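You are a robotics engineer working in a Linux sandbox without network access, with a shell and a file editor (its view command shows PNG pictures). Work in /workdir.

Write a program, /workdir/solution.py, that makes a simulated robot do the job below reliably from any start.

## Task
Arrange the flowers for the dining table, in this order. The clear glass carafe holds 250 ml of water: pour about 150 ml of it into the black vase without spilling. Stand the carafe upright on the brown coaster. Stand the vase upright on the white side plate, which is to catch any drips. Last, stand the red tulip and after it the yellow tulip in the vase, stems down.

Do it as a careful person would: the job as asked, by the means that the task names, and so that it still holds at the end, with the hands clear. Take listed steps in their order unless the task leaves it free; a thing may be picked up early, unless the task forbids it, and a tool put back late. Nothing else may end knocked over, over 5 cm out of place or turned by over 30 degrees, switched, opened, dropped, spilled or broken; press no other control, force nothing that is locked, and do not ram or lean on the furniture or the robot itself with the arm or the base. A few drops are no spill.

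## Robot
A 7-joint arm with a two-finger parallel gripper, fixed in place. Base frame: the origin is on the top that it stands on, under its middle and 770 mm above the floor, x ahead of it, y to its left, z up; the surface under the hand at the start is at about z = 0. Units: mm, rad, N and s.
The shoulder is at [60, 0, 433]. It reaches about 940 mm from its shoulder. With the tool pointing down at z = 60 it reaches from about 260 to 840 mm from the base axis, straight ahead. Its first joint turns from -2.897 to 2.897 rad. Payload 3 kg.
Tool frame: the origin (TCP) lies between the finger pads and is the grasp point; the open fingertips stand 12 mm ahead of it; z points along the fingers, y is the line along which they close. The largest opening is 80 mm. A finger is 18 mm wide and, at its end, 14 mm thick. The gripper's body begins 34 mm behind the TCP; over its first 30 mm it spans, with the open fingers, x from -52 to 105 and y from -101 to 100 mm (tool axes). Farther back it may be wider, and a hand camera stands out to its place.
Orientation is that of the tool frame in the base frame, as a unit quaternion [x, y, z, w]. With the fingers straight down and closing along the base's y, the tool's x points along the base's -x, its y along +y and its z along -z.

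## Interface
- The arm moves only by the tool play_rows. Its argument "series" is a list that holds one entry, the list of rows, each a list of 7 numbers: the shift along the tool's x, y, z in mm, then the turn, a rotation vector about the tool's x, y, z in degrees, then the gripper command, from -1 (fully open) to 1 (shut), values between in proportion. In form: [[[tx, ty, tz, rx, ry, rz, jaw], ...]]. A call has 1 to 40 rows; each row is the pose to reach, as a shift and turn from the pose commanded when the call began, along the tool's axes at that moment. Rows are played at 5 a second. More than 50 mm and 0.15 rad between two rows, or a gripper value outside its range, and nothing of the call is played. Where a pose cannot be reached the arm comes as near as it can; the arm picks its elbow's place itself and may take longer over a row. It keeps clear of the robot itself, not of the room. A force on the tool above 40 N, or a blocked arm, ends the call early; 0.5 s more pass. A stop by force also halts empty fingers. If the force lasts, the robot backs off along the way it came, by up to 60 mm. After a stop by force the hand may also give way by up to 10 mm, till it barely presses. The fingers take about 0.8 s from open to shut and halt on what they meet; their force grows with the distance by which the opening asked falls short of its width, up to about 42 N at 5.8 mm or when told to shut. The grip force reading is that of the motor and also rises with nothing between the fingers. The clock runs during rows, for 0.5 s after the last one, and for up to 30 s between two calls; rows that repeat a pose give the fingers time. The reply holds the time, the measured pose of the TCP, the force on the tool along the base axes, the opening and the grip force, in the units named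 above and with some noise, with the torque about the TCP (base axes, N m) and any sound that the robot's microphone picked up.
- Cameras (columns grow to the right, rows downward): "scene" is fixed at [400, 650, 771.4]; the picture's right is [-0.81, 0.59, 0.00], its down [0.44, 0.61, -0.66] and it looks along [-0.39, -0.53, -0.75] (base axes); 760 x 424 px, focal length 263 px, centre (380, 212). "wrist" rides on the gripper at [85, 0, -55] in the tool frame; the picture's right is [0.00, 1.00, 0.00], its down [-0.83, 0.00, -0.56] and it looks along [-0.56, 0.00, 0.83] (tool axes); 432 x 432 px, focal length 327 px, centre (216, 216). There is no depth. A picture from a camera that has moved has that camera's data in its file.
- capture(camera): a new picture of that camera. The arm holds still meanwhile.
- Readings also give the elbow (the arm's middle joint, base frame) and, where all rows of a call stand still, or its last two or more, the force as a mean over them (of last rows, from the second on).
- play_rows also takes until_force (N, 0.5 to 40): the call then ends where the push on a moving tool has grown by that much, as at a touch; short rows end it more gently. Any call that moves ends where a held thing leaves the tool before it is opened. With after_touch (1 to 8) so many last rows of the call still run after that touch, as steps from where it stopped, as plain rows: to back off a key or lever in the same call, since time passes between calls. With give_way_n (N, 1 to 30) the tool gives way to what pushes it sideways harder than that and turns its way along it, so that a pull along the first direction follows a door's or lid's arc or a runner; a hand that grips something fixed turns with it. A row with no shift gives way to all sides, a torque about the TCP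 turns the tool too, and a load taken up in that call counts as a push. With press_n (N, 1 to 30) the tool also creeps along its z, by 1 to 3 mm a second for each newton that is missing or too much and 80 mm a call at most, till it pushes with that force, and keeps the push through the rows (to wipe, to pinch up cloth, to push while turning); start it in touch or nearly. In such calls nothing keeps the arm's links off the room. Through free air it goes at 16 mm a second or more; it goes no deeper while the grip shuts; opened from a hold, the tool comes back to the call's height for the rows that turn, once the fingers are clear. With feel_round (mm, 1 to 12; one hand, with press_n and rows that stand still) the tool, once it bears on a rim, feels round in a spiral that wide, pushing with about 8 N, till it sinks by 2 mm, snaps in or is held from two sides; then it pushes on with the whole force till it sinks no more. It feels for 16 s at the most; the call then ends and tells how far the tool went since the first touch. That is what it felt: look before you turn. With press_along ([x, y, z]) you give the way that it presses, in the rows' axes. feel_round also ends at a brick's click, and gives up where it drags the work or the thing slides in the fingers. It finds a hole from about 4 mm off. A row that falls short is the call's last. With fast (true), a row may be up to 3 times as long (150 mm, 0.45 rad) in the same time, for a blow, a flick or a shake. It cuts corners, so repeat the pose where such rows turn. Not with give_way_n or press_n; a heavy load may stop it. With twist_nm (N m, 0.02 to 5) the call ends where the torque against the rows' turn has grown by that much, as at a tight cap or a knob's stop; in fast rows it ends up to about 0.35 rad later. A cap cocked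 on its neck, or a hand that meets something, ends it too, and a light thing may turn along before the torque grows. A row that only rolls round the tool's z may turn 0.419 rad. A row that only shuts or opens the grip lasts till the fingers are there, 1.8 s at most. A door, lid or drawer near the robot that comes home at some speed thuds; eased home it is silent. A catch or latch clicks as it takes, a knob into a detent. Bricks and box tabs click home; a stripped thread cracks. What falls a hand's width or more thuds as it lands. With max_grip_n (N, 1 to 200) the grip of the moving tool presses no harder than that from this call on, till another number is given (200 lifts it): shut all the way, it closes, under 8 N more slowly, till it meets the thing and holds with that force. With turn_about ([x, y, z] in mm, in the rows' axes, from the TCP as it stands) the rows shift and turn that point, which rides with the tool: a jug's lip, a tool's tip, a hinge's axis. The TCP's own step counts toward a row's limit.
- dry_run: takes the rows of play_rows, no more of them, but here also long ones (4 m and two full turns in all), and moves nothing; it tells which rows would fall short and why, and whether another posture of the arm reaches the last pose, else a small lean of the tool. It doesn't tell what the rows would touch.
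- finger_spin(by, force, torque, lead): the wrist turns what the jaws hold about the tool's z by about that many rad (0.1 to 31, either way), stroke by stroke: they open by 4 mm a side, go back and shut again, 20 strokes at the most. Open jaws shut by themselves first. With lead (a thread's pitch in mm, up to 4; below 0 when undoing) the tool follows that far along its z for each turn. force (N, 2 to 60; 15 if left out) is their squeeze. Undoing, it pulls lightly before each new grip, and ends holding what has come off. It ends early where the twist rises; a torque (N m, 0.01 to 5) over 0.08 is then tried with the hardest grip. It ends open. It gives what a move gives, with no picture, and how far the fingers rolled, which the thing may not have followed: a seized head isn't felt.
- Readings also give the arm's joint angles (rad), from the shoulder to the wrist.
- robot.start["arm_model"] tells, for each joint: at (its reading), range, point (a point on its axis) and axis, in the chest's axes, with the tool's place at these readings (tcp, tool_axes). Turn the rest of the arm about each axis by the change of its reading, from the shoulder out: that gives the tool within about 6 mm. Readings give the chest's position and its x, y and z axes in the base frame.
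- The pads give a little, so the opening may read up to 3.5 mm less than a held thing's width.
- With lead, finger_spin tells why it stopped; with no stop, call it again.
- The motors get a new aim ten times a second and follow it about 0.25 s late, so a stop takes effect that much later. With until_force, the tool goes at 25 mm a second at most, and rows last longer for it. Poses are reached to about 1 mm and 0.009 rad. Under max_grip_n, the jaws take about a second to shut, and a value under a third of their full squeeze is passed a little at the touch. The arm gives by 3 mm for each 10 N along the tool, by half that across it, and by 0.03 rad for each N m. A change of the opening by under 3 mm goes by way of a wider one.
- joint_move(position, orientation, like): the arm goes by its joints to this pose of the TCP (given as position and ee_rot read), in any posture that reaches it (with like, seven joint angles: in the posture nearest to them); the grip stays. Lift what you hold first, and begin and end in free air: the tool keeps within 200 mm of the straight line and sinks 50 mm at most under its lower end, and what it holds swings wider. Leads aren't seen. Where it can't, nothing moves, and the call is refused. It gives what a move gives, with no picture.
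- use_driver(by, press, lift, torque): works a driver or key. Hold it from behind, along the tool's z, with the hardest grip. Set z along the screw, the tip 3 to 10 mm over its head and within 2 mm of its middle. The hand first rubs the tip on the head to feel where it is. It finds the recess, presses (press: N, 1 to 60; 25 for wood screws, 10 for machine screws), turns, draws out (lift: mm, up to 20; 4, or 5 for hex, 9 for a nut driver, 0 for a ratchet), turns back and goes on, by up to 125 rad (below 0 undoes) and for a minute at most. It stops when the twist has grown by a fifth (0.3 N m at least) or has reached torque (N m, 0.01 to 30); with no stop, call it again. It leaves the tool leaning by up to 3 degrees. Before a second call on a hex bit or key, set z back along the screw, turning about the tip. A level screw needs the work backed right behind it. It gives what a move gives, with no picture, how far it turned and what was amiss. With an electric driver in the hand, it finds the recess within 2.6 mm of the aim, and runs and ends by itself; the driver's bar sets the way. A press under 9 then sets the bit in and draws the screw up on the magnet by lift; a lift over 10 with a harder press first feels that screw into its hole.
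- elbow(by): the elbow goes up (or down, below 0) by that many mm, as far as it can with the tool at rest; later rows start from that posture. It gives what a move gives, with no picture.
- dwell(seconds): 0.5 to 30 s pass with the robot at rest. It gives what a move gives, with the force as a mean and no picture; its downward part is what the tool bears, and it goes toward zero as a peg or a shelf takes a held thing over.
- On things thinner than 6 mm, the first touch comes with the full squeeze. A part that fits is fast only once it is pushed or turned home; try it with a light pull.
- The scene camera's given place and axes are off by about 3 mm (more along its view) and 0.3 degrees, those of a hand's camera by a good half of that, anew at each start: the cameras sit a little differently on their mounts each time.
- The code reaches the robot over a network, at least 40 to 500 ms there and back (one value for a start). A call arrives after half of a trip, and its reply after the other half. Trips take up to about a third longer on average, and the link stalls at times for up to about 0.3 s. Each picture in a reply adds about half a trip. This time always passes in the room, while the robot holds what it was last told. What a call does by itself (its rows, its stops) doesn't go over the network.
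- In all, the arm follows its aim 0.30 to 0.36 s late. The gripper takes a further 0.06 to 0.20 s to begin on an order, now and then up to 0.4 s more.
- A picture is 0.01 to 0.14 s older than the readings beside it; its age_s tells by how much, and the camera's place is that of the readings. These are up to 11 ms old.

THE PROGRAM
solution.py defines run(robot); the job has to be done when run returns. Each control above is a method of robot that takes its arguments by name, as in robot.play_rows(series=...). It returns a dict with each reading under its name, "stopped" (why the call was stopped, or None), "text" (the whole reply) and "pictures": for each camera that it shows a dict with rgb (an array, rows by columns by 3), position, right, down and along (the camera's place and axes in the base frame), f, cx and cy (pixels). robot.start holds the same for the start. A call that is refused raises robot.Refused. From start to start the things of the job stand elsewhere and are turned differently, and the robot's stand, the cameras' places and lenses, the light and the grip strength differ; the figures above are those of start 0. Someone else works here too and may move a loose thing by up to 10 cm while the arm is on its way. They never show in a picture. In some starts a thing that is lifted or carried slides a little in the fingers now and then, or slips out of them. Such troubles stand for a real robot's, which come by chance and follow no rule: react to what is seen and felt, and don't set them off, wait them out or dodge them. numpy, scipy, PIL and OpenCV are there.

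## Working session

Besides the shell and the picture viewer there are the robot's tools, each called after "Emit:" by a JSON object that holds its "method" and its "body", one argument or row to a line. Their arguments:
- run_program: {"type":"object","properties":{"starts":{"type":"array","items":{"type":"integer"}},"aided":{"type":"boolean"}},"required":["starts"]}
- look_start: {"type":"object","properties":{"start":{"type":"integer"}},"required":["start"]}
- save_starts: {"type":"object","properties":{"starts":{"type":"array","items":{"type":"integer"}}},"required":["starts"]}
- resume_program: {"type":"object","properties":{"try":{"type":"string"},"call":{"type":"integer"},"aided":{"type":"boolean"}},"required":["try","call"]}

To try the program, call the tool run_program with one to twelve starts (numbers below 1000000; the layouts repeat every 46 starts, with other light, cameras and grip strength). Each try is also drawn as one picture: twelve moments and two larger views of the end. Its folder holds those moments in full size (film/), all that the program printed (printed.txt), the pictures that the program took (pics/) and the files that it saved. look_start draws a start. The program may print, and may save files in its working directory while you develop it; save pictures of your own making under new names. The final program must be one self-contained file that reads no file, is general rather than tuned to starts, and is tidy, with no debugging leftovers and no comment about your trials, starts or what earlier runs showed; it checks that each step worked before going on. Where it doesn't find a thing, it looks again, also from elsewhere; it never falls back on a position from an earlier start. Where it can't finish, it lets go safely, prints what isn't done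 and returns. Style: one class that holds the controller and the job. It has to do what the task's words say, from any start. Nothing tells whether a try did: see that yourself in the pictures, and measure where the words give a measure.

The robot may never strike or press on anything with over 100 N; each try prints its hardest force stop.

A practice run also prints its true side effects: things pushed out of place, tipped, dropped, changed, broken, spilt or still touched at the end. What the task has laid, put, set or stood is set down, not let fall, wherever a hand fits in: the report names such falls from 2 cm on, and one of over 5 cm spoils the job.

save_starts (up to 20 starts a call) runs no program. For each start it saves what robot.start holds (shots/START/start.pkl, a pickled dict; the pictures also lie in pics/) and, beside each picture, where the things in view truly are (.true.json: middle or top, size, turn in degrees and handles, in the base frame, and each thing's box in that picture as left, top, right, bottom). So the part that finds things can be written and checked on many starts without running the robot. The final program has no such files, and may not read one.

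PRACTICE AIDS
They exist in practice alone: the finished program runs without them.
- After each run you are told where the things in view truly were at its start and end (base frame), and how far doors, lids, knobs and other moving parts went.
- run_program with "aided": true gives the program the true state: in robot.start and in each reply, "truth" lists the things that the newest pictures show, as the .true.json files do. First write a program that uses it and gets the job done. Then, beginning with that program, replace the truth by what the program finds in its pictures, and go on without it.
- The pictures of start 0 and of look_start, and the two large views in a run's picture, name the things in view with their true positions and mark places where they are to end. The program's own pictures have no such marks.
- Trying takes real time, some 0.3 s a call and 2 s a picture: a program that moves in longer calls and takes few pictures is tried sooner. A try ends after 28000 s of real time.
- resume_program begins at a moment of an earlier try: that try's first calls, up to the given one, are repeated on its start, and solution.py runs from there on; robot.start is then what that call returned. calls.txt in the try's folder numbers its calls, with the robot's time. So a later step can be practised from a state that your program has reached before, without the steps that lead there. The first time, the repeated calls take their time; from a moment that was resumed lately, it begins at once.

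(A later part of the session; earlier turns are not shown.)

```bash
cd /workdir; cat dev/p_motion.py dev/p_ways.py
```

```text
    # ------------------------------------------------------------ the robot's controls

    @property
    def joints(self):
        return np.array(self.reading["joint angles"], float)

    @property
    def tool(self):
        return pose(self.reading["position"], Rotation.from_quat(self.reading["ee_rot"]).as_matrix())

    def call(self, control, **arguments):
        """Use a control that gives readings; returns why it stopped early, if it did."""
        try:
            self.reading = getattr(self.robot, control)(**arguments)
        except self.robot.Refused as refusal:
            raise RuntimeError(f"{control} was refused: {refusal}") from refusal
        if self.held:
            self.check_grip()
        return self.reading["stopped"]

    def check_grip(self):
        """Tell by the opening whether the held thing has left the fingers or has slid to a wider part of it."""
        name, hold, width = self.held["name"], self.held["hold"], self.reading["gripper_width"]
        if width < self.held["width"] / 2:
            self.held = None
            if name not in TULIPS:
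                self.places[name] = at((self.tool @ inverse(hold))[:3, 3], 0)
            self.withdraw(name)
            raise RuntimeError(f"the {name} slipped out of the fingers")
        if name == "carafe" and width > self.held["width"] + 4:
            self.held.update(hold=shifted(hold, FLARE * (width - self.held["width"]) * UP), width=width)
            raise RuntimeError(f"the {name} has slid down in the fingers")

    def play(self, frames, step=28.0, step_angle=0.1, touch=None):
        """Lead the tool through poses with soft starts and stops; True if a touch of that force ended it."""
        frames = np.concatenate([self.tool[None], between([self.tool, *frames], step / 8, step_angle / 8)])
        shifts = np.linalg.norm(np.diff(frames[:, :3, 3], axis=0), axis=1)
        turns = Rotation.from_matrix(frames[:-1, :3, :3].transpose(0, 2, 1) @ frames[1:, :3, :3]).magnitude()
        progress = np.r_[0, np.cumsum(np.maximum(shifts / step, turns / step_angle) + 1e-9)]
        ends = np.linspace(0, progress[-1], int(progress[-1] // 36) + 2)
        for begin, end in zip(ends, ends[1:]):
            count = int(np.ceil(end - begin)) + (0 if touch else 2)
            speed = np.minimum(np.minimum(np.arange(count), np.arange(count)[::-1]) + 1, 1 if touch else 3)
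            marks = begin + (end - begin) * np.cumsum(speed) / speed.sum()
            steps = inverse(self.tool) @ frames[np.minimum(np.searchsorted(progress, marks - 1e-6), len(frames) - 1)]
            rows = np.c_[steps[:, :3, 3], Rotation.from_matrix(steps[:, :3, :3]).as_rotvec(degrees=True),
                         np.full(count, self.jaw)]
            stopped = self.call("play_rows", series=[rows.tolist()], **({"until_force": touch} if touch else {}))
            if stopped and touch and "as much as was asked" in stopped:
                return True
            if stopped:
                raise RuntimeError(f"a move was cut short: {stopped}")
        return False

    def settle(self, frame):
        """Take out what is left of the error after a longer move."""
        for _ in range(2):
            miss = inverse(self.tool) @ frame
            if np.linalg.norm(miss[:3, 3]) > 1.2 or Rotation.from_matrix(miss[:3, :3]).magnitude() > 0.015:
                self.play([frame], step=15)

    def set_opening(self, width, rows=2):
        self.jaw = 1 - width / 40
        self.call("play_rows", series=[[[0, 0, 0, 0, 0, 0, self.jaw]] * rows])

    def weigh(self, seconds):
        self.call("dwell", seconds=seconds)
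        return -self.reading["mean force"][2]

    # ------------------------------------------------------------ planning

    def posts(self, name):
        """Upright cylinders (x, y, radius, bottom, top) round a thing where it is now."""
        place = self.places[name]
        if name in self.standing:
            vase = self.places.get("vase", at(place, 0))
            mouth = vase + 0.35 * (place - vase) * [1, 1, 0] + VASE_TOP * UP
            return [(x, y, radius, z - 20, z + 20) for share, radius in ((0.2, 25), (0.5, 25), (0.8, 20), (1.1, 22))
                    for x, y, z in [mouth + share * (place - mouth)]]
        if name in TULIPS:
            return [(x, y, radius, 0, top) for along, radius, top in TULIP_POSTS
                    for x, y, _ in stem_points(place, self.headings[name], [along])]
        return [(*place[:2], radius, place[2] + bottom, place[2] + top) for radius, bottom, top in POSTS.get(name, [])]

    def room(self, load=FINGER_BALLS, gone=(), near=()):
        """What a move has to mind: the load, the obstacles, and those that only the hand may come close to."""
        names = [name for name in self.places if name not in gone]
        return (load, self.clutter + [post for name in names if name not in near for post in self.posts(name)],
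                [post for name in names if name in near for post in self.posts(name)])

    def safety(self, q, room):
        """1 for a posture with ample room in its joints and round its links and load, 0 or less for one with none."""
        load, posts, near_posts = room
        link, centres, radii = ball_centres(q, load)
        is_load = (np.arange(len(link)) >= len(ARM_BALLS))[link >= 2]
        outer, sized, arm = centres[:, link >= 2], radii[link >= 2], (link >= 2) & (link < 6)
        gap = np.minimum(gap_to_posts(outer, sized, posts), gap_to_posts(centres[:, arm], radii[arm], near_posts))
        gap = np.minimum(gap, (outer[..., 2] - sized + np.where(is_load, 40, 12)).min(1))
        gap = np.minimum(gap, (self.bounds[:, 2] - (outer[..., :2] @ self.bounds[:, :2].T + sized[:, None]).max(1)).min(1))
        outside = np.maximum(np.maximum(STAND_PLATE[0] - outer, outer - STAND_PLATE[1]), 0)
        own = (np.linalg.norm(outside, axis=2) - sized + 12 * is_load).min(1)
        own = np.minimum(own, gap_to_posts(outer, sized, STAND_POSTS))
        own = np.minimum(own, gap_between(centres, radii, link >= 5, link <= 2))
        own = np.minimum(own, gap_between(centres, radii, link == 6, (link == 3) | (np.arange(len(link)) == ELBOW_END)))
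        return np.minimum.reduce([gap / 50, own / 40, joint_room(q) / 0.25, np.ones(len(q))])

    def follow(self, q, ways, room):
        """Foresee the arm on each way from its posture: joints at the end, least safety, travel of the joints."""
        q, lengths = np.array(q), np.array([len(way) for way in ways])
        frames, firsts = np.concatenate(ways), np.cumsum(lengths) - lengths
        safety, travel = np.ones(len(q)), np.zeros(len(q))
        for i in range(lengths.max()):
            live = np.flatnonzero((safety >= SAFE) & (i < lengths))
            if not len(live):
                break
            goals = frames[firsts[live] + i]
            after, miss = step_towards(step_towards(q[live], goals)[0], goals)
            stride = np.linalg.norm(after - q[live], axis=1)
            asked = np.linalg.norm((goals - tool_pose(q[live]))[:, :3] * [0.7, 0.7, 0.7, 1 / 300], axis=(1, 2))
            now = np.minimum(self.safety(after, room), 1.6 - stride / (asked + 0.01) / 4)
            safety[live] = np.minimum(safety[live], np.where(miss < 0.04, now, -1))
            travel[live] += stride
            q[live] = after
        return q, safety, travel

    def begin(self, choices, room, each=4):
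        """Plans that begin with safe postures at one of the choices (label, pose, cost), best first."""
        plans = []
        for label, frame, cost in choices:
            q = postures(frame)
            q = q[joint_room(q) >= 0.25 * SAFE]
            safety = self.safety(q, room) if len(q) else np.zeros(0)
            q, costs = q[safety >= SAFE], (cost + (1 - safety) ** 2 + self.awkwardness(q))[safety >= SAFE]
            plans += [Plan(q[i], q[i], costs[i], [label], []) for i in spread_out(q, -costs, each)]
        return sorted(plans, key=lambda plan: plan.cost)

    def extend(self, plans, choices, room, keep=24):
        """Continue each plan along each of its choices (label, way, cost); the best that stay safe, best first."""
        pairs = [(plan, *choice) for plan in plans for choice in choices(plan)]
        if not pairs:
            return []
        plans, labels, ways, costs = zip(*pairs)
        q, safety, travel = self.follow([plan.end for plan in plans], ways, room)
        costs = np.array([plan.cost for plan in plans]) + costs + (1 - safety) ** 2 + 0.03 * travel
        safe = np.flatnonzero(safety >= SAFE)
        return [Plan(plans[i].start, q[i], costs[i], plans[i].labels + [labels[i]], plans[i].ways + [ways[i]])
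                for i in safe[spread_out(q[safe], -costs[safe], keep, 0.35)]]

    def from_here(self):
        return [Plan(self.joints, self.joints, 0.0, [], [])]

    def awkwardness(self, q):
        """What speaks against a posture: a long way to it, or an elbow far to the side."""
        return 0.04 * np.linalg.norm(q - self.joints, axis=-1) + 0.03 * q[..., 2] ** 2

    def edge_safety(self, a, b, room, count=30):
        """Least safety on straight joint moves; a tight place at either end counts for less."""
        a, b = np.broadcast_arrays(np.atleast_2d(a), np.atleast_2d(b))
        share = np.linspace(0, 1, count + 1)[:, None]
        safety = self.safety((a[:, None] + share * (b - a)[:, None]).reshape(-1, 7), room).reshape(len(a), -1)
        way = np.linalg.norm(b - a, axis=1)[:, None] * share.T
        needed = np.minimum(np.minimum(safety[:, :1] + 0.4 * way, safety[:, -1:] + 0.4 * way[:, ::-1]) - 0.05, 0.75)
        return (safety - needed).min(1)

    def route(self, start, goal, room):
        """Joint waypoints from start to goal with room to spare; none if no way is found."""
        if self.edge_safety(start, goal, room, 60)[0] >= 0:
            return [goal]
        from_start, from_goal = np.zeros((0, 7)), np.zeros((0, 7))
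        for scatter in (0.25, 0.4, 0.6, 0.8, 1.0, 0.5, 1.0):
            vias = start + self.random.uniform(0, 1, (500, 1)) * (goal - start) + self.random.normal(0, scatter, (500, 7))
            vias = vias[self.safety(vias, room) >= 0.9][:150]
            if not len(vias):
                continue
            first, last = (self.edge_safety(end, vias, room) >= 0 for end in (start, goal))
            from_start, from_goal = np.r_[from_start, vias[first]], np.r_[from_goal, vias[last]]
            routes = [[via] for via in vias[first & last]]
            if not routes and scatter > 0.3 and len(from_start) and len(from_goal):
                a, b = self.random.choice(from_start, 200), self.random.choice(from_goal, 200)
                free = self.edge_safety(a, b, room) >= 0
                routes = [list(pair) for pair in zip(a[free], b[free])]
            for route in sorted(routes, key=lambda r: np.linalg.norm(np.diff([start, *r, goal], axis=0), axis=1).sum()):
                if self.edge_safety(np.array([start, *route]), np.array([*route, goal]), room, 90).min() >= -0.05:
                    return [*route, goal]
        return []

    def travel(self, goal, room, route=None):
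        """Go to a posture by joint moves, each short enough to be nearly straight."""
        route = route or self.route(self.joints, goal, room)
        if not route:
            raise RuntimeError("found no free way for the arm")
        for waypoint in route:
            start = self.joints
            for count in range(int(abs(waypoint - start).max() // 1.3) + 1, 12):
                points = tool_pose(np.linspace(start, waypoint, 4 * count + 1))[:, :3, 3]
                bow = points[2::4] - (points[:-1:4] + points[4::4]) / 2
                if np.linalg.norm(bow, axis=1).max() < 70 and bow[:, 2].min() > -25:
                    break
            for q in np.linspace(start, waypoint, count + 1)[1:]:
                frame = tool_pose(q)
                stopped = self.call("joint_move", position=frame[:3, 3].tolist(), like=q.tolist(),
                                    orientation=Rotation.from_matrix(frame[:3, :3]).as_quat().tolist())
                if stopped:
                    raise RuntimeError(f"a joint move was cut short: {stopped}")

# ---------------------------------------------------------------- grips and ways

# A thing's frame has its origin at its foot and z along its axis; a hold is the tool's pose in that frame.
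NECK, WAIST, STEM_GRIP = 195.0, 177.0, STEM - 16
OPENING = {"carafe": 80, "vase": 40, "red tulip": 25, "yellow tulip": 25}
GRIPPED_WIDTH = {"carafe": (46, 63), "vase": (3, 15), "red tulip": (2, 11), "yellow tulip": (2, 11)}
CENTRE_OF_MASS = {"carafe": 85.0, "vase": 76.0}
FIRST_WEIGHT = {"carafe": 7.5, "vase": 8.0}
BODIES = {"carafe": [(*p, 20) for p in circle(30, 19, 6)] + [(0, 0, 60, 50), (0, 0, 110, 49), (0, 0, 160, 38), (0, 0, 222, 42)],
          "vase": [(*p, 22) for p in circle(34, 21, 6)] + [(0, 0, 82, 68), (0, 0, 165, 52)]}
BODIES.update({name: [(0, 0, z, 45) for z in range(0, 340, 55)] for name in TULIPS})
VASE_FLOOR, BASE_TOP = 8.0, 6.0
# Height of the foot when a thing is just lifted, over its mat, and in the lower and higher carries.
LIFT = {"carafe": 25.0, "vase": 16.0, "red tulip": 25.0, "yellow tulip": 25.0}
HOVER = {"carafe": 55.0, "vase": 25.0}
CARRY_HEIGHTS = {"carafe": (72, 170, 275, 335), "vase": (16, 48, 140, 270), **dict.fromkeys(TULIPS, (42, 140, 245, 305))}
# A carafe that slides down is caught by its rim: its neck widens by 1 mm in this many.
FLARE = 2.6
# The foot of a tulip that was lifted lying has sunk by about this much, and points away from the hand ever after.
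DROOP = 12.0
SAFE, TRIES = 0.2, 8
POUR_ML, NEWTON_PER_ML, ML_PER_DEGREE = 150.0, 0.00981, 24.0


def inverse(frame):
    return np.linalg.inv(frame)


def upright(place, yaw):
    return pose(place, turn(2, yaw))


def holds(name, by_foot=False):
    """The ways to hold a thing, each with what speaks against it. A tulip is held under its head or by its foot."""
    if name == "carafe":
        return [(pose([-2, 0, NECK], facing(0)), 0.0)]
    if name == "vase":
        return [(pose([-37, 0, WAIST], facing(0, np.pi / 2 - 0.05) @ turn(2, flip) @ turn(1, pitch)), 0.4 * abs(pitch))
                for flip in (np.pi / 2, -np.pi / 2) for pitch in (0, 0.3, -0.3)]
    if by_foot:
        return [(pose([-7, 0, 75], facing(0, -rise) @ turn(2, np.pi)), rise) for rise in (0.05, 0.3)]
    return [(pose([0, 0, STEM_GRIP], facing(0, -rise)), 0.6 * abs(rise - 0.1)) for rise in (0.05, 0.25, 0.42, 0.55, -0.2, -0.4)]


def load_of(name, hold):
    """The balls of a held thing in the tool's frame."""
    balls = np.array(BODIES[name], float)
    return np.c_[apply(inverse(hold), balls[:, :3]), balls[:, 3]]


def lying(base, yaw):
    """The frame of a tulip on the table; its x axis points down."""
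    end, top = stem_points(base, yaw, [-STEM, 0])
    along, left = unit(top - end), level(yaw + np.pi / 2)
    return pose(end, np.stack([np.cross(left, along), left, along], 1))


def approach(name, grasp):
    """The tool's poses on the way in: where it looks from, where it lines up, where it grips."""
    ahead = grasp[:3, 2]
    if name == "carafe":
        return [shifted(grasp, 120 * UP - 120 * ahead), shifted(grasp, -85 * ahead), grasp]
    if name == "vase":
        return [shifted(grasp, 50 * UP - 50 * ahead), shifted(grasp, -50 * ahead), grasp]
    grasp = shifted(grasp, max(0, 14.5 + 9 * abs(grasp[2, 0]) - grasp[2, 3]) * UP)
    return [shifted(grasp, 30 * grasp[:3, 0] + 50 * UP - 110 * ahead), shifted(grasp, -45 * ahead), grasp]


def withdrawal(name, tool):
    """The tool's poses on the way out, after it has let go."""
    ahead = tool[:3, 2]
    if ahead[2] < -0.7:
        return [tool, shifted(tool, -45 * ahead), shifted(tool, 60 * UP - 45 * ahead)]
    return [tool, shifted(tool, -80 * ahead), shifted(tool, 50 * UP - 105 * ahead)]


def carries(name, lowest):
    """The kinds of carry, none under lowest: height of the foot, outward bulge of the arc, and what speaks against it."""
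    costs = (0, 0.4, 1.6, 1.8) if name == "vase" else (0, 0.15, 0.25, 0.3)
    heights = sorted({max(height, lowest) for height in CARRY_HEIGHTS[name]})
    return [(height, bulge, cost + abs(bulge) / 3000) for height, cost in zip(heights, costs)
            for bulge in ((0, 70, -70, 140, -140) if height < 20 else (0, 130, -130, 260))]


def swing(start, goal, height, bulge):
    """Upright poses from start to goal, round the robot in an arc at that height, but no lower than an end near it."""
    ends = np.array([start[:3, 3], goal[:3, 3]]) - at(SHOULDER, 0)
    (first, last), radius, yaw = yaw_of(ends), np.hypot(ends[:, 0], ends[:, 1]), yaw_of(start[:3, 0])
    spin = last - first + wrap(yaw_of(goal[:3, 0]) - yaw - last + first)
    arc = np.hypot(abs(last - first) * (radius.mean() + bulge / 2), np.ptp(radius) + 2 * abs(bulge))
    up, down = np.maximum(height - ends[:, 2], 0) / 35
    marks = np.cumsum(np.r_[0, np.ceil(np.array([up, max(arc / 35, abs(spin) / 0.13), down]) + 0.01)])
    steps = np.arange(1, marks[-1] + 1)
    share, z = np.interp(steps, marks, [0, 0, 1, 1]), np.interp(steps, marks, [ends[0, 2], height, height, ends[1, 2]])
    out = radius[0] + share * (radius[1] - radius[0]) + bulge * np.sin(np.pi * share)
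    way = out[:, None] * level(first + share * (last - first))
    for end in ends:
        z = np.maximum(z, np.interp(np.linalg.norm((way - end)[:, :2], axis=1), [175, 200], [end[2], 0]))
    z[-1] = ends[1, 2]
    return upright(at(SHOULDER, 0) + way + z[:, None] * UP, yaw + share * spin)


def raising(start, shift, yaw):
    """A tulip's poses from lying to upright and facing yaw, with its foot low all the way; the grip goes by shift."""
    share = np.linspace(0, 1, 21)[1:, None]
    spin = Rotation.from_matrix(start[:3, :3].T @ turn(2, yaw)).as_rotvec()
    rots = start[:3, :3] @ Rotation.from_rotvec(share * spin).as_matrix()
    feet = apply(start, STEM_GRIP * UP) + share * shift - STEM_GRIP * rots[..., 2]
    return pose(feet * [1, 1, 0] + np.interp(share, [0, 0.2], [start[2, 3], 60]) * UP, rots)


def pouring(vase, yaw, side, degrees):
    """The carafe's poses as it tips sideways: beside the vase at first, with its lip over the mouth before it flows."""
    rot = turn(2, yaw) @ turn(0, side * np.radians(degrees))
    away = np.interp(degrees, [50, 78, 86, 110], [170, 106, 72, 54])[..., None]
    neck = vase + (VASE_TOP + 89) * UP - away * side * level(yaw - np.pi / 2) - 10 * level(yaw)
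    return pose(neck - NECK * rot[..., 2], rot)


def insertion(vase, yaw, entry, foot, lean):
    """A tulip's poses: over the vase, well inside it, and leaning away from the hand just over its floor."""
    over = upright(vase + entry - DROOP * level(yaw), yaw)
    return [shifted(over, (VASE_TOP + 45) * UP), shifted(over, 140 * UP),
            pose(vase + foot + (VASE_FLOOR + 12) * UP, turn(2, yaw) @ turn(1, lean))]


def clear_of_stand(place, radius):
    """The nearest place at which a thing of that radius has room beside the robot's stand."""
    nearest = at(np.clip(place, STAND_PLATE[0], STAND_PLATE[1]), place[2])
    return nearest + unit(place - nearest + 1e-6 * level(yaw_of(place))) * max(np.linalg.norm(place - nearest), radius + 1)
```

```bash
cd /workdir; ls runs/023_start13; cat runs/023_start13/printed.txt | head -30; cat dev/trace.py; cat dev/seg.sh; wc -l runs/023_start13/trace.txt
```

```text
calls.txt
film
film.png
log.pkl
pics
printed.txt
snaps.pkl
solution.py
trace.txt
poured 141 ml
trying to stand the yellow tulip in the vase: the yellow tulip can't be seen in the vase
trying to stand the yellow tulip in the vase: the yellow tulip didn't stay where it was seen
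trying to stand the yellow tulip in the vase: the yellow tulip didn't stay where it was seen
trying to stand the yellow tulip in the vase: the yellow tulip didn't stay where it was seen
trying to stand the yellow tulip in the vase: the yellow tulip didn't stay where it was seen
trying to stand the yellow tulip in the vase: the yellow tulip didn't stay where it was seen
trying to stand the yellow tulip in the vase: the yellow tulip didn't stay where it was seen
trying to stand the yellow tulip in the vase: the yellow tulip didn't stay where it was seen
not done: stand the yellow tulip in the vase

def traced(robot,body):
    import pickle,sys,traceback,time,copy
    import builtins
    out=open('trace.txt','w')
    def print(*a):builtins.print(*a,file=out,flush=True)
    def both(*a):print(*a);builtins.print(*a)
    globals()['print']=both
    np.set_printoptions(precision=1,suppress=True,linewidth=250)
    log=[];snaps={};state={'n':0,'truth':{}}
    def chain():
        f=sys._getframe(2);out=[]
        while f and f.f_code.co_name not in('run','traced'):
            if f.f_code.co_name not in('call','<lambda>','<listcomp>','look'):out.append(f.f_code.co_name)
            f=f.f_back
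        return '/'.join(out[::-1][-3:])
    def brief(tr):
        out='';k=0;seen=set()
        for t in tr or []:
            n=t['name'];c=t.get('centre',t.get('top'))
            if c is None or (n,tuple(c)) in seen:continue
            seen.add((n,tuple(c)))
            if n=='tulip':k+=1;n+=str(k)
            elif any(m==n for m,cc in seen if cc!=tuple(c)):continue
            v=(*c,t.get('tilt',0))
            if state['truth'].get(n)!=v:out+=f" {n}({c[0]:.0f},{c[1]:.0f},{c[2]:.0f} t{t.get('tilt',0)})"
            state['truth'][n]=v
        return out
    class Proxy:
        Refused=robot.Refused;start=robot.start
        def __getattr__(s,name):
            def f(**k):
                snaps[state['n']]={a:(b if a in('table','votes') else copy.deepcopy(b)) for a,b in job.__dict__.items() if a not in('robot','reading') and not callable(b)}
                r=getattr(robot,name)(**k);state['n']+=1;c=chain()
                if name=='capture':
                    log.append(dict(n=state['n'],tag=c,cam=k['camera'],pic=r['pictures'][k['camera']],q=job.joints,width=job.reading['gripper_width'],truth=r.get('truth'),held=dict(job.held) if job.held else None,places=dict(job.places),headings=dict(job.headings),tool=job.tool))
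                    print(f"#{state['n']} PIC{len(log)-1} {k['camera']} {c}"+brief(r.get('truth')))
                else:
                    print(f"#{state['n']} t{r['clock']:.0f} {c} p{np.array(r['position'])} F{np.array(r.get('mean force',r['force']))} M{np.array(r['moment'])*100} w{r['gripper_width']} g{r['grasp_force']:.0f}",(r['stopped'] or '')[:110],*[l for l in r['text'].splitlines() if 'sound' in l or 'heard' in l],brief(r.get('truth')))
                return r
            return f
    job=FlowerArranger(Proxy())
    sig=job.sighting
    def sighting(views,name,reach):
        r=sig(views,name,reach);print('  LOC',name,r[0],f'{np.degrees(r[1]):.0f} v{r[2]:.2f}','False' if r[2]<.4 and reach>20 and len(views[0]['hidden'][0])<500 else '');return r
    job.sighting=sighting
    try:body(job)
    except Exception:traceback.print_exc(file=sys.stdout)
    for l in log:l['pic']={k:v for k,v in l['pic'].items()}
    pickle.dump(log,open('log.pkl','wb'))
    pickle.dump(snaps,open('snaps.pkl','wb'))
def run(robot):traced(robot,lambda job:job.run())
#!/bin/bash
awk "/^#$2 /,/^#$3 /" runs/$1/trace.txt | grep -v "LOC" | sed 's/stopped in row \([0-9]*\).*asked;[^(]*  / TOUCH\1 /; s/; the commanded pose is now the measured one//; s/  */ /g; s/potted succulent([^)]*)//' | awk '/balance\/weigh/{if(n++)next} !/balance\/weigh/{n=0} {print}' | cut -c1-200
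541 runs/023_start13/trace.txt
```

```bash
cd /workdir; grep -n "pick_tulip\|insert\|bring" runs/023_start13/trace.txt | cut -c1-170 | head -70
```

```text
164:#145 PIC28 wrist pick_tulip/find/look_at
168:#148 t336 pick_tulip/pick_up/set_opening p[ 514.1 -407.8  177.6] F[0.2 0.2 0.1] M[ 2. -1.  1.] w25.1 g0  
170:#150 PIC30 wrist put_in_vase/pick_tulip/pick_up
174:#153 t344 pick_tulip/pick_up/set_opening p[ 497.8 -392.7   15. ] F[-0.   0.1  0. ] M[-3. -2.  2.] w6.1 g30  
175:#154 t346 pick_tulip/pick_up/play p[ 497.8 -392.7   40.2] F[ 0.6  0.  -0.8] M[ 0.  1. -2.] w6.1 g29   tulip1(438,-312,34 t88)
176:#155 t352 insert/bring_tulip/play p[ 408.9 -285.7  346.5] F[ 0.3 -0.3  0.7] M[ 1. -3.  0.] w6.1 g29   tulip1(411,-291,246 t1)
177:#156 t358 insert/bring_tulip/play p[392.7 212.7 534.7] F[ 0.1 -0.4  0.3] M[ 1. -3.  0.] w6.1 g29   tulip1(389,207,430 t1)
178:#157 t361 bring_tulip/settle/play p[266.7 248.  536.4] F[-0.4  0.1  0.6] M[4. 1. 1.] w6.1 g29   tulip1(263,242,432 t0)
179:#158 t362 bring_tulip/settle/play p[266.2 246.6 536. ] F[ 0.1  0.  -0.2] M[-1.  2.  2.] w6.1 g29   tulip1(262,241,432 t0)
180:#159 PIC31 scene insert/check_unmoved/watch
181:#160 t369 put_in_vase/insert/play p[257.8 249.4 412.7] F[-0.1 -0.4  0.2] M[-1.  4.  1.] w6.1 g29   tulip1(259,243,308 t3) side plate(255,249,10 t0)
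182:#161 t375 put_in_vase/insert/play p[206.  262.5 300.8] F[ 2.9 -0.1  1.1] M[ -1. -25.   0.] w5.8 g29   tulip1(228,251,195 t16) side plate(254,249,10 t0)
183:#162 t376 insert/lower/play p[205.1 262.8 299.3] F[2.  0.2 0.9] M[  3. -24.   0.] w5.8 g29   tulip1(229,251,194 t16)
184:#163 t378 insert/lower/play p[204.9 263.7 291. ] F[ 0.   0.  -0.9] M[-2. -2.  5.] w5.8 g29 stopped in row 8: the force on the tool changed by as much as was asked; th
185:#164 t379 insert/release/set_opening p[204.9 263.8 291.9] F[ 0.  0. -0.] M[-4. -1.  1.] w9.6 g0   tulip1(235,255,183 t24)
186:#165 t381 insert/release/set_opening p[204.9 263.8 291.9] F[ 0.1  0.1 -0.1] M[-3.  0. -2.] w14.7 g0  
197:#175 PIC35 wrist pick_tulip/find/look_at
200:#177 t408 pick_tulip/pick_up/set_opening p[ 409.  -459.8  180.4] F[0.1 0.1 0.3] M[ 3. -3.  0.] w25.2 g0  
202:#179 PIC37 wrist put_in_vase/pick_tulip/pick_up
206:#182 t417 pick_tulip/pick_up/set_opening p[ 421.4 -473.6   18.8] F[ 0.1 -0.   0.3] M[-1. -3.  0.] w6.0 g29   tulip2(360,-391,9 t88)
207:#183 t418 pick_tulip/pick_up/play p[ 421.1 -473.9   43.7] F[ 0.4 -0.2 -0.3] M[ 1. -1. -3.] w6.0 g29   tulip2(360,-391,33 t88)
208:#184 t424 insert/bring_tulip/play p[ 420.2 -473.6  345.7] F[ 1.1  0.5 -0.2] M[-1.  2.  3.] w6.0 g30   tulip2(427,-469,242 t0)
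209:#185 t431 insert/bring_tulip/play p[337.6 135.5 536.2] F[ 0.2  0.5 -0.8] M[ 3. -1.  3.] w6.2 g29   tulip2(325,145,432 t4)
210:#186 t434 bring_tulip/settle/play p[272.9 248.1 535.7] F[ 0.3  0.5 -0.7] M[ 0.  0. -1.] w6.2 g29   tulip2(261,258,431 t4)
211:#187 PIC38 scene insert/check_unmoved/watch
212:#188 t440 put_in_vase/insert/play p[271.4 251.4 420.4] F[0.8 0.  0.4] M[ 3. -2. -3.] w6.2 g29   tulip2(259,260,316 t4) side plate(254,249,10 t0)
213:#189 t445 put_in_vase/insert/play p[263.9 278.4 325.6] F[-0.7  0.3 -0.1] M[ 2. -1. -3.] w6.2 g29 stopped in row 23: the force on the tool changed by as much as was as
214:#190 t447 insert/release/set_opening p[263.9 278.3 325.4] F[ 0.2 -0.1 -0. ] M[-4.  0.  2.] w10.0 g0   tulip2(252,277,213 t2)
215:#191 t448 insert/release/set_opening p[263.1 278.8 325.3] F[-0.2 -0.1 -0.2] M[ 1. -1. -2.] w15.3 g0   tulip2(257,277,210 t1)
237:#210 PIC47 wrist pick_tulip/find/survey
238:#211 PIC48 scene pick_tulip/find/survey
240:#213 PIC49 wrist pick_tulip/find/survey
242:#215 PIC50 wrist pick_tulip/find/survey
244:#217 PIC51 wrist pick_tulip/find/survey
246:#219 PIC52 wrist pick_tulip/find/survey
247:#220 PIC53 scene pick_tulip/find/survey
254:#226 PIC54 wrist pick_tulip/find/look_at
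257:#228 t502 pick_tulip/pick_up/set_opening p[109.  595.4 178. ] F[ 0.   0.  -0.2] M[ 0.  0. -1.] w25.2 g0  
260:#230 PIC56 wrist put_in_vase/pick_tulip/pick_up
266:#235 t514 pick_tulip/pick_up/set_opening p[116.8 581.1 180.3] F[ 0.  -0.2 -0.4] M[-5. -2. -1.] w25.3 g0  
269:#237 PIC58 wrist put_in_vase/pick_tulip/pick_up
276:#243 t527 pick_tulip/pick_up/set_opening p[116.9 581.5 180.7] F[ 0.2 -0.2 -0.1] M[0. 2. 1.] w25.0 g0  
279:#245 PIC60 wrist put_in_vase/pick_tulip/pick_up
285:#250 t539 pick_tulip/pick_up/set_opening p[107.3 592.4 177.2] F[-0.3  0.1  0.1] M[-1.  0. -2.] w25.2 g0  
288:#252 PIC62 wrist put_in_vase/pick_tulip/pick_up
295:#257 PIC63 wrist pick_tulip/find/look_at
298:#259 t556 pick_tulip/pick_up/set_opening p[129.3 568.9 181. ] F[-0.3  0.  -0.1] M[ 0.  0. -1.] w25.2 g0  
301:#261 PIC65 wrist put_in_vase/pick_tulip/pick_up
308:#267 t569 pick_tulip/pick_up/set_opening p[128.3 565.5 180.7] F[-0.3  0.1  0.2] M[ 1. -2. -2.] w25.1 g0  
311:#269 PIC67 wrist put_in_vase/pick_tulip/pick_up
317:#274 t582 pick_tulip/pick_up/set_opening p[107.2 590.8 177.4] F[ 0.1 -0.2  0.1] M[-2.  3.  0.] w25.3 g0  
320:#276 PIC69 wrist put_in_vase/pick_tulip/pick_up
326:#281 t595 pick_tulip/pick_up/set_opening p[128.6 565.2 180.9] F[ 0.2 -0.1  0.2] M[ 2.  0. -3.] w25.2 g0  
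329:#283 PIC71 wrist put_in_vase/pick_tulip/pick_up
336:#288 PIC72 wrist pick_tulip/find/look_at
340:#291 t614 pick_tulip/pick_up/set_opening p[143.7 547.  177.8] F[-0.2 -0.1 -0.2] M[ 2.  3. -5.] w24.9 g0  
343:#293 PIC74 wrist put_in_vase/pick_tulip/pick_up
349:#298 t627 pick_tulip/pick_up/set_opening p[128.8 566.4 181.3] F[0.1 0.1 0.2] M[ 1. -2. -1.] w25.4 g0  
352:#300 PIC76 wrist put_in_vase/pick_tulip/pick_up
358:#305 t639 pick_tulip/pick_up/set_opening p[105.7 590.4 177.9] F[-0.2 -0.1  0.1] M[1. 2. 0.] w25.1 g0  
361:#307 PIC78 wrist put_in_vase/pick_tulip/pick_up
367:#312 t651 pick_tulip/pick_up/set_opening p[106.6 589.4 177.9] F[ 0.1  0.  -0. ] M[-3.  1. -5.] w25.1 g0  
370:#314 PIC80 wrist put_in_vase/pick_tulip/pick_up
377:#319 PIC81 wrist pick_tulip/find/look_at
380:#321 t667 pick_tulip/pick_up/set_opening p[127.9 565.5 181. ] F[ 0.2  0.3 -0.1] M[1. 3. 1.] w25.2 g0  
383:#323 PIC83 wrist put_in_vase/pick_tulip/pick_up
389:#328 t679 pick_tulip/pick_up/set_opening p[103.7 587.4 177.5] F[ 0.2 -0.1  0.2] M[-1. -1.  0.] w25.1 g0  
392:#330 PIC85 wrist put_in_vase/pick_tulip/pick_up
398:#335 t690 pick_tulip/pick_up/set_opening p[126.7 561.2 180.8] F[-0.1  0.1 -0. ] M[ 0. -2.  0.] w25.2 g0  
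401:#337 PIC87 wrist put_in_vase/pick_tulip/pick_up
```

View /workdir/runs/023_start13/film.png

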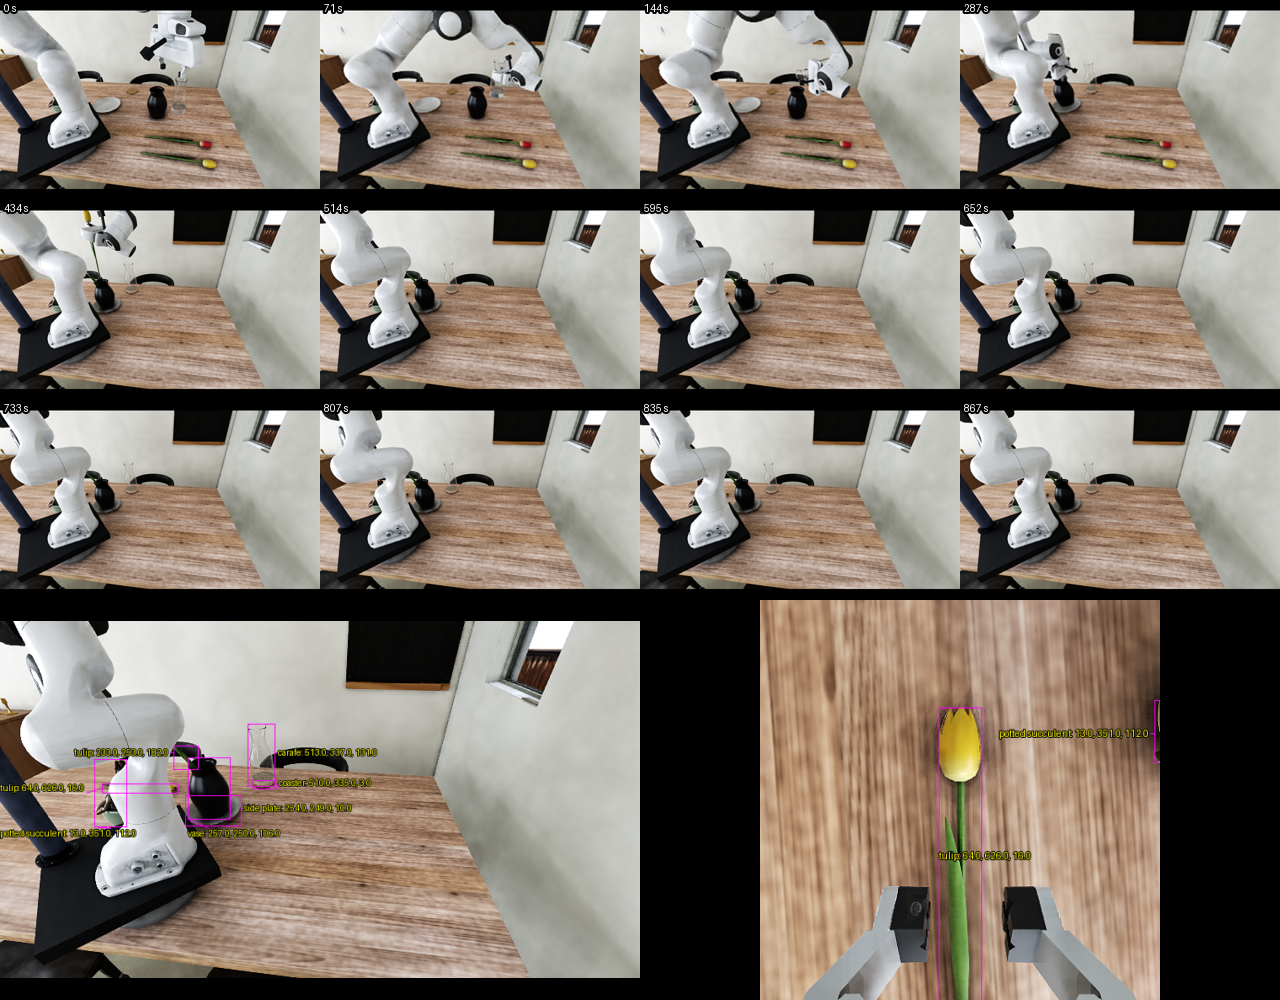

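```bash
cd /workdir; sed -n 205,300p runs/023_start13/trace.txt | sed 's/stopped in row \([0-9]*\).*asked;[^(]*  / TOUCH\1 /; s/  */ /g' | cut -c1-210
```

```text
#181 t415 pick_up/reach_in/play p[ 421.4 -473.5 18.7] F[-0.5 0.9 -0.6] M[ 0. -1. 2.] w25.2 g0 
#182 t417 pick_tulip/pick_up/set_opening p[ 421.4 -473.6 18.8] F[ 0.1 -0. 0.3] M[-1. -3. 0.] w6.0 g29 tulip2(360,-391,9 t88)
#183 t418 pick_tulip/pick_up/play p[ 421.1 -473.9 43.7] F[ 0.4 -0.2 -0.3] M[ 1. -1. -3.] w6.0 g29 tulip2(360,-391,33 t88)
#184 t424 insert/bring_tulip/play p[ 420.2 -473.6 345.7] F[ 1.1 0.5 -0.2] M[-1. 2. 3.] w6.0 g30 tulip2(427,-469,242 t0)
#185 t431 insert/bring_tulip/play p[337.6 135.5 536.2] F[ 0.2 0.5 -0.8] M[ 3. -1. 3.] w6.2 g29 tulip2(325,145,432 t4)
#186 t434 bring_tulip/settle/play p[272.9 248.1 535.7] F[ 0.3 0.5 -0.7] M[ 0. 0. -1.] w6.2 g29 tulip2(261,258,431 t4)
#187 PIC38 scene insert/check_unmoved/watch
#188 t440 put_in_vase/insert/play p[271.4 251.4 420.4] F[0.8 0. 0.4] M[ 3. -2. -3.] w6.2 g29 tulip2(259,260,316 t4) side plate(254,249,10 t0)
#189 t445 put_in_vase/insert/play p[263.9 278.4 325.6] F[-0.7 0.3 -0.1] M[ 2. -1. -3.] w6.2 g29 TOUCH23 tulip2(256,278,220 t2)
#190 t447 insert/release/set_opening p[263.9 278.3 325.4] F[ 0.2 -0.1 -0. ] M[-4. 0. 2.] w10.0 g0 tulip2(252,277,213 t2)
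#191 t448 insert/release/set_opening p[263.1 278.8 325.3] F[-0.2 -0.1 -0.2] M[ 1. -1. -2.] w15.3 g0 tulip2(257,277,210 t1)
#192 t450 release/withdraw/set_opening p[263.1 278.6 326.3] F[-0. -0.1 0. ] M[ 3. -2. -2.] w40.5 g0 tulip2(265,263,194 t5)
#193 t453 release/withdraw/play p[312.6 192.8 340.3] F[-0.4 0.1 -0.3] M[3. 2. 1.] w40.4 g0 tulip2(280,216,225 t25)
#194 t456 look_at/go_to_best/travel p[314.3 207.9 567.7] F[-0.3 -0.4 0.7] M[ 0. 0. -1.] w40.4 g0 heard: thud tulip1(233,253,182 t24) tulip2(238,221,219 t64)
#195 PIC39 wrist put_in_vase/find_in_vase/look_at side plate(254,249,6 t0) tulip2(146,447,201 t144)
 LOC vase [259.3 251.4 6. ] 0 v0.72 
#196 PIC40 scene attempt/put_in_vase/find_in_vase tulip2(81,630,25 t91)
#197 t458 look_at/go_to_best/travel p[370.8 163.1 540.7] F[0.2 0.2 0.3] M[2. 2. 1.] w40.4 g0 tulip2(68,646,16 t88)
#198 PIC41 wrist put_in_vase/find_in_vase/look_at
#199 t461 look_at/go_to_best/travel p[355.2 309.7 554.8] F[ 0.9 0.5 -0.6] M[ 1. -1. 0.] w40.4 g0 
#200 PIC42 wrist put_in_vase/find_in_vase/look_at
trying to stand the yellow tulip in the vase: the yellow tulip can't be seen in the vase
#201 t463 look_at/go_to_best/travel p[308.8 251.1 571.6] F[-0.1 0.4 -1.2] M[-3. 0. -1.] w40.4 g0 
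#202 PIC43 wrist put_in_vase/find_in_vase/look_at
 LOC vase [259.5 252.3 6. ] 0 v0.63 
#203 PIC44 scene attempt/put_in_vase/find_in_vase
#204 t465 look_at/go_to_best/travel p[370.6 164.3 540.8] F[-0.5 -0.1 -0.3] M[-2. 1. 2.] w40.4 g0 
#205 PIC45 wrist put_in_vase/find_in_vase/look_at
#206 t468 look_at/go_to_best/travel p[355.9 309.6 554.5] F[-0.2 0. 0.6] M[ 2. -3. -2.] w40.4 g0 
#207 PIC46 wrist put_in_vase/find_in_vase/look_at
#208 t470 find/survey/travel p[242.6 370.3 632.3] F[-0.5 0. -0.1] M[-3. -3. 1.] w40.4 g0 
#209 t472 find/survey/travel p[125.7 381.3 715.2] F[-0.4 -1.1 0.8] M[1. 0. 1.] w40.4 g0 
#210 PIC47 wrist pick_tulip/find/survey
#211 PIC48 scene pick_tulip/find/survey
#212 t475 find/survey/travel p[357.2 248.6 714.9] F[0.1 1.1 0.1] M[-1. 1. 2.] w40.4 g0 
#213 PIC49 wrist pick_tulip/find/survey
#214 t479 find/survey/travel p[447.3 -0.2 715.1] F[-0.7 -0.2 0.9] M[ 0. -4. 2.] w40.4 g0 
#215 PIC50 wrist pick_tulip/find/survey
#216 t481 find/survey/travel p[ 355.9 -250.2 714.7] F[0.9 0.8 0.1] M[-1. -1. 3.] w40.4 g0 
#217 PIC51 wrist pick_tulip/find/survey
#218 t484 find/survey/travel p[ 125.3 -381.9 715. ] F[-0.1 -0.2 0.3] M[-4. 1. 2.] w40.4 g0 
#219 PIC52 wrist pick_tulip/find/survey
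#220 PIC53 scene pick_tulip/find/survey
 LOC yellow tulip [145.2 560.9 0. ] 312 v0.79 
#221 t487 look_at/go_to_best/travel p[ 330.1 -340.2 810.9] F[-0.4 -0.1 -0.1] M[-2. -3. 2.] w40.4 g0 
#222 t489 look_at/go_to_best/travel p[ 470.6 -170.5 938.9] F[ 0. -0.4 0.2] M[ 1. -1. -1.] w40.4 g0 
#223 t491 look_at/go_to_best/travel p[625.4 108.3 746.2] F[0.6 0.9 0.8] M[-1. 1. 0.] w40.4 g0 
#224 t493 look_at/go_to_best/travel p[510.3 439.6 527.9] F[ 0.5 -0.1 0.6] M[2. 1. 2.] w40.4 g0 
#225 t495 look_at/go_to_best/travel p[180.3 594.1 315. ] F[-0.6 -1. 0. ] M[-3. -1. 2.] w40.4 g0 
#226 PIC54 wrist pick_tulip/find/look_at
 LOC yellow tulip [143.5 556.5 0. ] 311 v0.75 
#227 t500 pick_up/go_to_best/travel p[108.8 595.4 178. ] F[-0.1 -0.1 0.7] M[2. 0. 2.] w40.4 g0 side plate(254,249,10 t0)
#228 t502 pick_tulip/pick_up/set_opening p[109. 595.4 178. ] F[ 0. 0. -0.2] M[ 0. 0. -1.] w25.2 g0 
#229 PIC55 scene pick_up/check_unmoved/watch
 LOC yellow tulip [127.8 583.4 0. ] 221 v-0.01 
#230 PIC56 wrist put_in_vase/pick_tulip/pick_up
 LOC yellow tulip [142.3 552.3 0. ] 311 v0.75 
#231 t505 pick_up/reach_in/play p[115.4 584.2 56.9] F[ 0.2 0.3 -0.2] M[-2. 2. 1.] w25.2 g0 
#232 t506 pick_up/reach_in/play p[117.1 582.8 53.9] F[ 0.4 -0.9 0.9] M[ 2. -1. 0.] w25.3 g0 stopped in row 3: the force on the tool changed by as much as was asked; the commanded pose now lies on the ro 
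#233 t510 pick_up/reach_in/play p[107. 591.3 178. ] F[ 0.4 -0.1 -0.5] M[ 1. -2. 3.] w25.3 g0 
#234 t513 pick_up/go_to_best/travel p[116.6 581.2 180.4] F[-0.7 0.5 0.3] M[-2. 1. -2.] w25.3 g0 
#235 t514 pick_tulip/pick_up/set_opening p[116.8 581.1 180.3] F[ 0. -0.2 -0.4] M[-5. -2. -1.] w25.3 g0 
#236 PIC57 scene pick_up/check_unmoved/watch
 LOC yellow tulip [126.7 579.4 0. ] 222 v-0.01 
#237 PIC58 wrist put_in_vase/pick_tulip/pick_up
 LOC yellow tulip [142. 552.9 0. ] 311 v0.75 
#238 t517 pick_up/reach_in/play p[119.2 579.4 58.6] F[-0.7 0.3 -0.2] M[ 1. -1. 3.] w25.3 g0 
#239 t519 reach_in/settle/play p[118.4 580. 59. ] F[-0.1 0.2 0.1] M[-1. 2. 0.] w25.3 g0 
#240 t520 pick_up/reach_in/play p[119.4 578.7 54.5] F[ 0.5 -0.1 1.1] M[-2. -1. 1.] w25.3 g0 stopped in row 4: the force on the tool changed by as much as was asked; the commanded pose now lies on the ro 
#241 t524 pick_up/reach_in/play p[116.5 582.7 179.9] F[-0.1 -0.3 -1.1] M[ 2. 1. -2.] w25.0 g0 
#242 t526 pick_up/go_to_best/travel p[116.9 581.5 180.9] F[-0.1 -0.2 -0.8] M[-3. 2. -2.] w25.0 g0 
#243 t527 pick_tulip/pick_up/set_opening p[116.9 581.5 180.7] F[ 0.2 -0.2 -0.1] M[0. 2. 1.] w25.0 g0 
#244 PIC59 scene pick_up/check_unmoved/watch
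 LOC yellow tulip [126.6 579.9 0. ] 222 v-0.01 
#245 PIC60 wrist put_in_vase/pick_tulip/pick_up
 LOC yellow tulip [142. 552.9 0. ] 311 v0.75 
#246 t531 pick_up/reach_in/play p[118.7 580.2 58.2] F[ 0.7 -0.7 0.4] M[3. 5. 2.] w25.0 g0 
#247 t532 pick_up/reach_in/play p[119.2 578.7 54.3] F[ 0.1 -0.3 0.7] M[-2. -2. 1.] w25.5 g0 stopped in row 3: the force on the tool changed by as much as was asked; the commanded pose now lies on the ro 
#248 t535 pick_up/reach_in/play p[117.1 582. 180.9] F[-0.8 1. 0.9] M[-3. 3. -1.] w25.2 g0 
#249 t538 pick_up/go_to_best/travel p[107.6 591.7 177.9] F[ 0.2 1.3 -0.1] M[-1. 0. 0.] w25.2 g0 
#250 t539 pick_tulip/pick_up/set_opening p[107.3 592.4 177.2] F[-0.3 0.1 0.1] M[-1. 0. -2.] w25.2 g0 
#251 PIC61 scene pick_up/check_unmoved/watch
 LOC yellow tulip [126.5 579.9 0. ] 222 v-0.01 
#252 PIC62 wrist put_in_vase/pick_tulip/pick_up
 LOC yellow tulip [142.2 552.5 0. ] 311 v0.75 
#253 t543 pick_up/reach_in/play p[114.6 584.3 56.9] F[-0.2 0.9 0. ] M[-1. 0. 0.] w25.2 g0 
#254 t544 pick_up/reach_in/play p[117.5 582. 53.4] F[ 0.8 -0.1 -1.3] M[3. 1. 3.] w25.2 g0 TOUCH3 tulip2(67,644,16 t88)
#255 t548 pick_up/reach_in/play p[107.3 591.8 178.4] F[ 0.4 0. -0.2] M[ 1. 0. -3.] w25.2 g0 
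trying to stand the yellow tulip in the vase: the yellow tulip didn't stay where it was seen
#256 t550 look_at/go_to_best/travel p[143.8 560.2 319.4] F[-0.1 0.9 0.5] M[1. 1. 0.] w25.2 g0 
#257 PIC63 wrist pick_tulip/find/look_at
 LOC yellow tulip [142.3 554.8 0. ] 311 v0.75 
#258 t554 pick_up/go_to_best/travel p[129.2 569. 180.8] F[ 0.2 -0.9 0.3] M[ 2. -1. 1.] w25.2 g0 
#259 t556 pick_tulip/pick_up/set_opening p[129.3 568.9 181. ] F[-0.3 0. -0.1] M[ 0. 0. -1.] w25.2 g0 
#260 PIC64 scene pick_up/check_unmoved/watch
 LOC yellow tulip [127. 581.5 0. ] 221 v-0.01 
```

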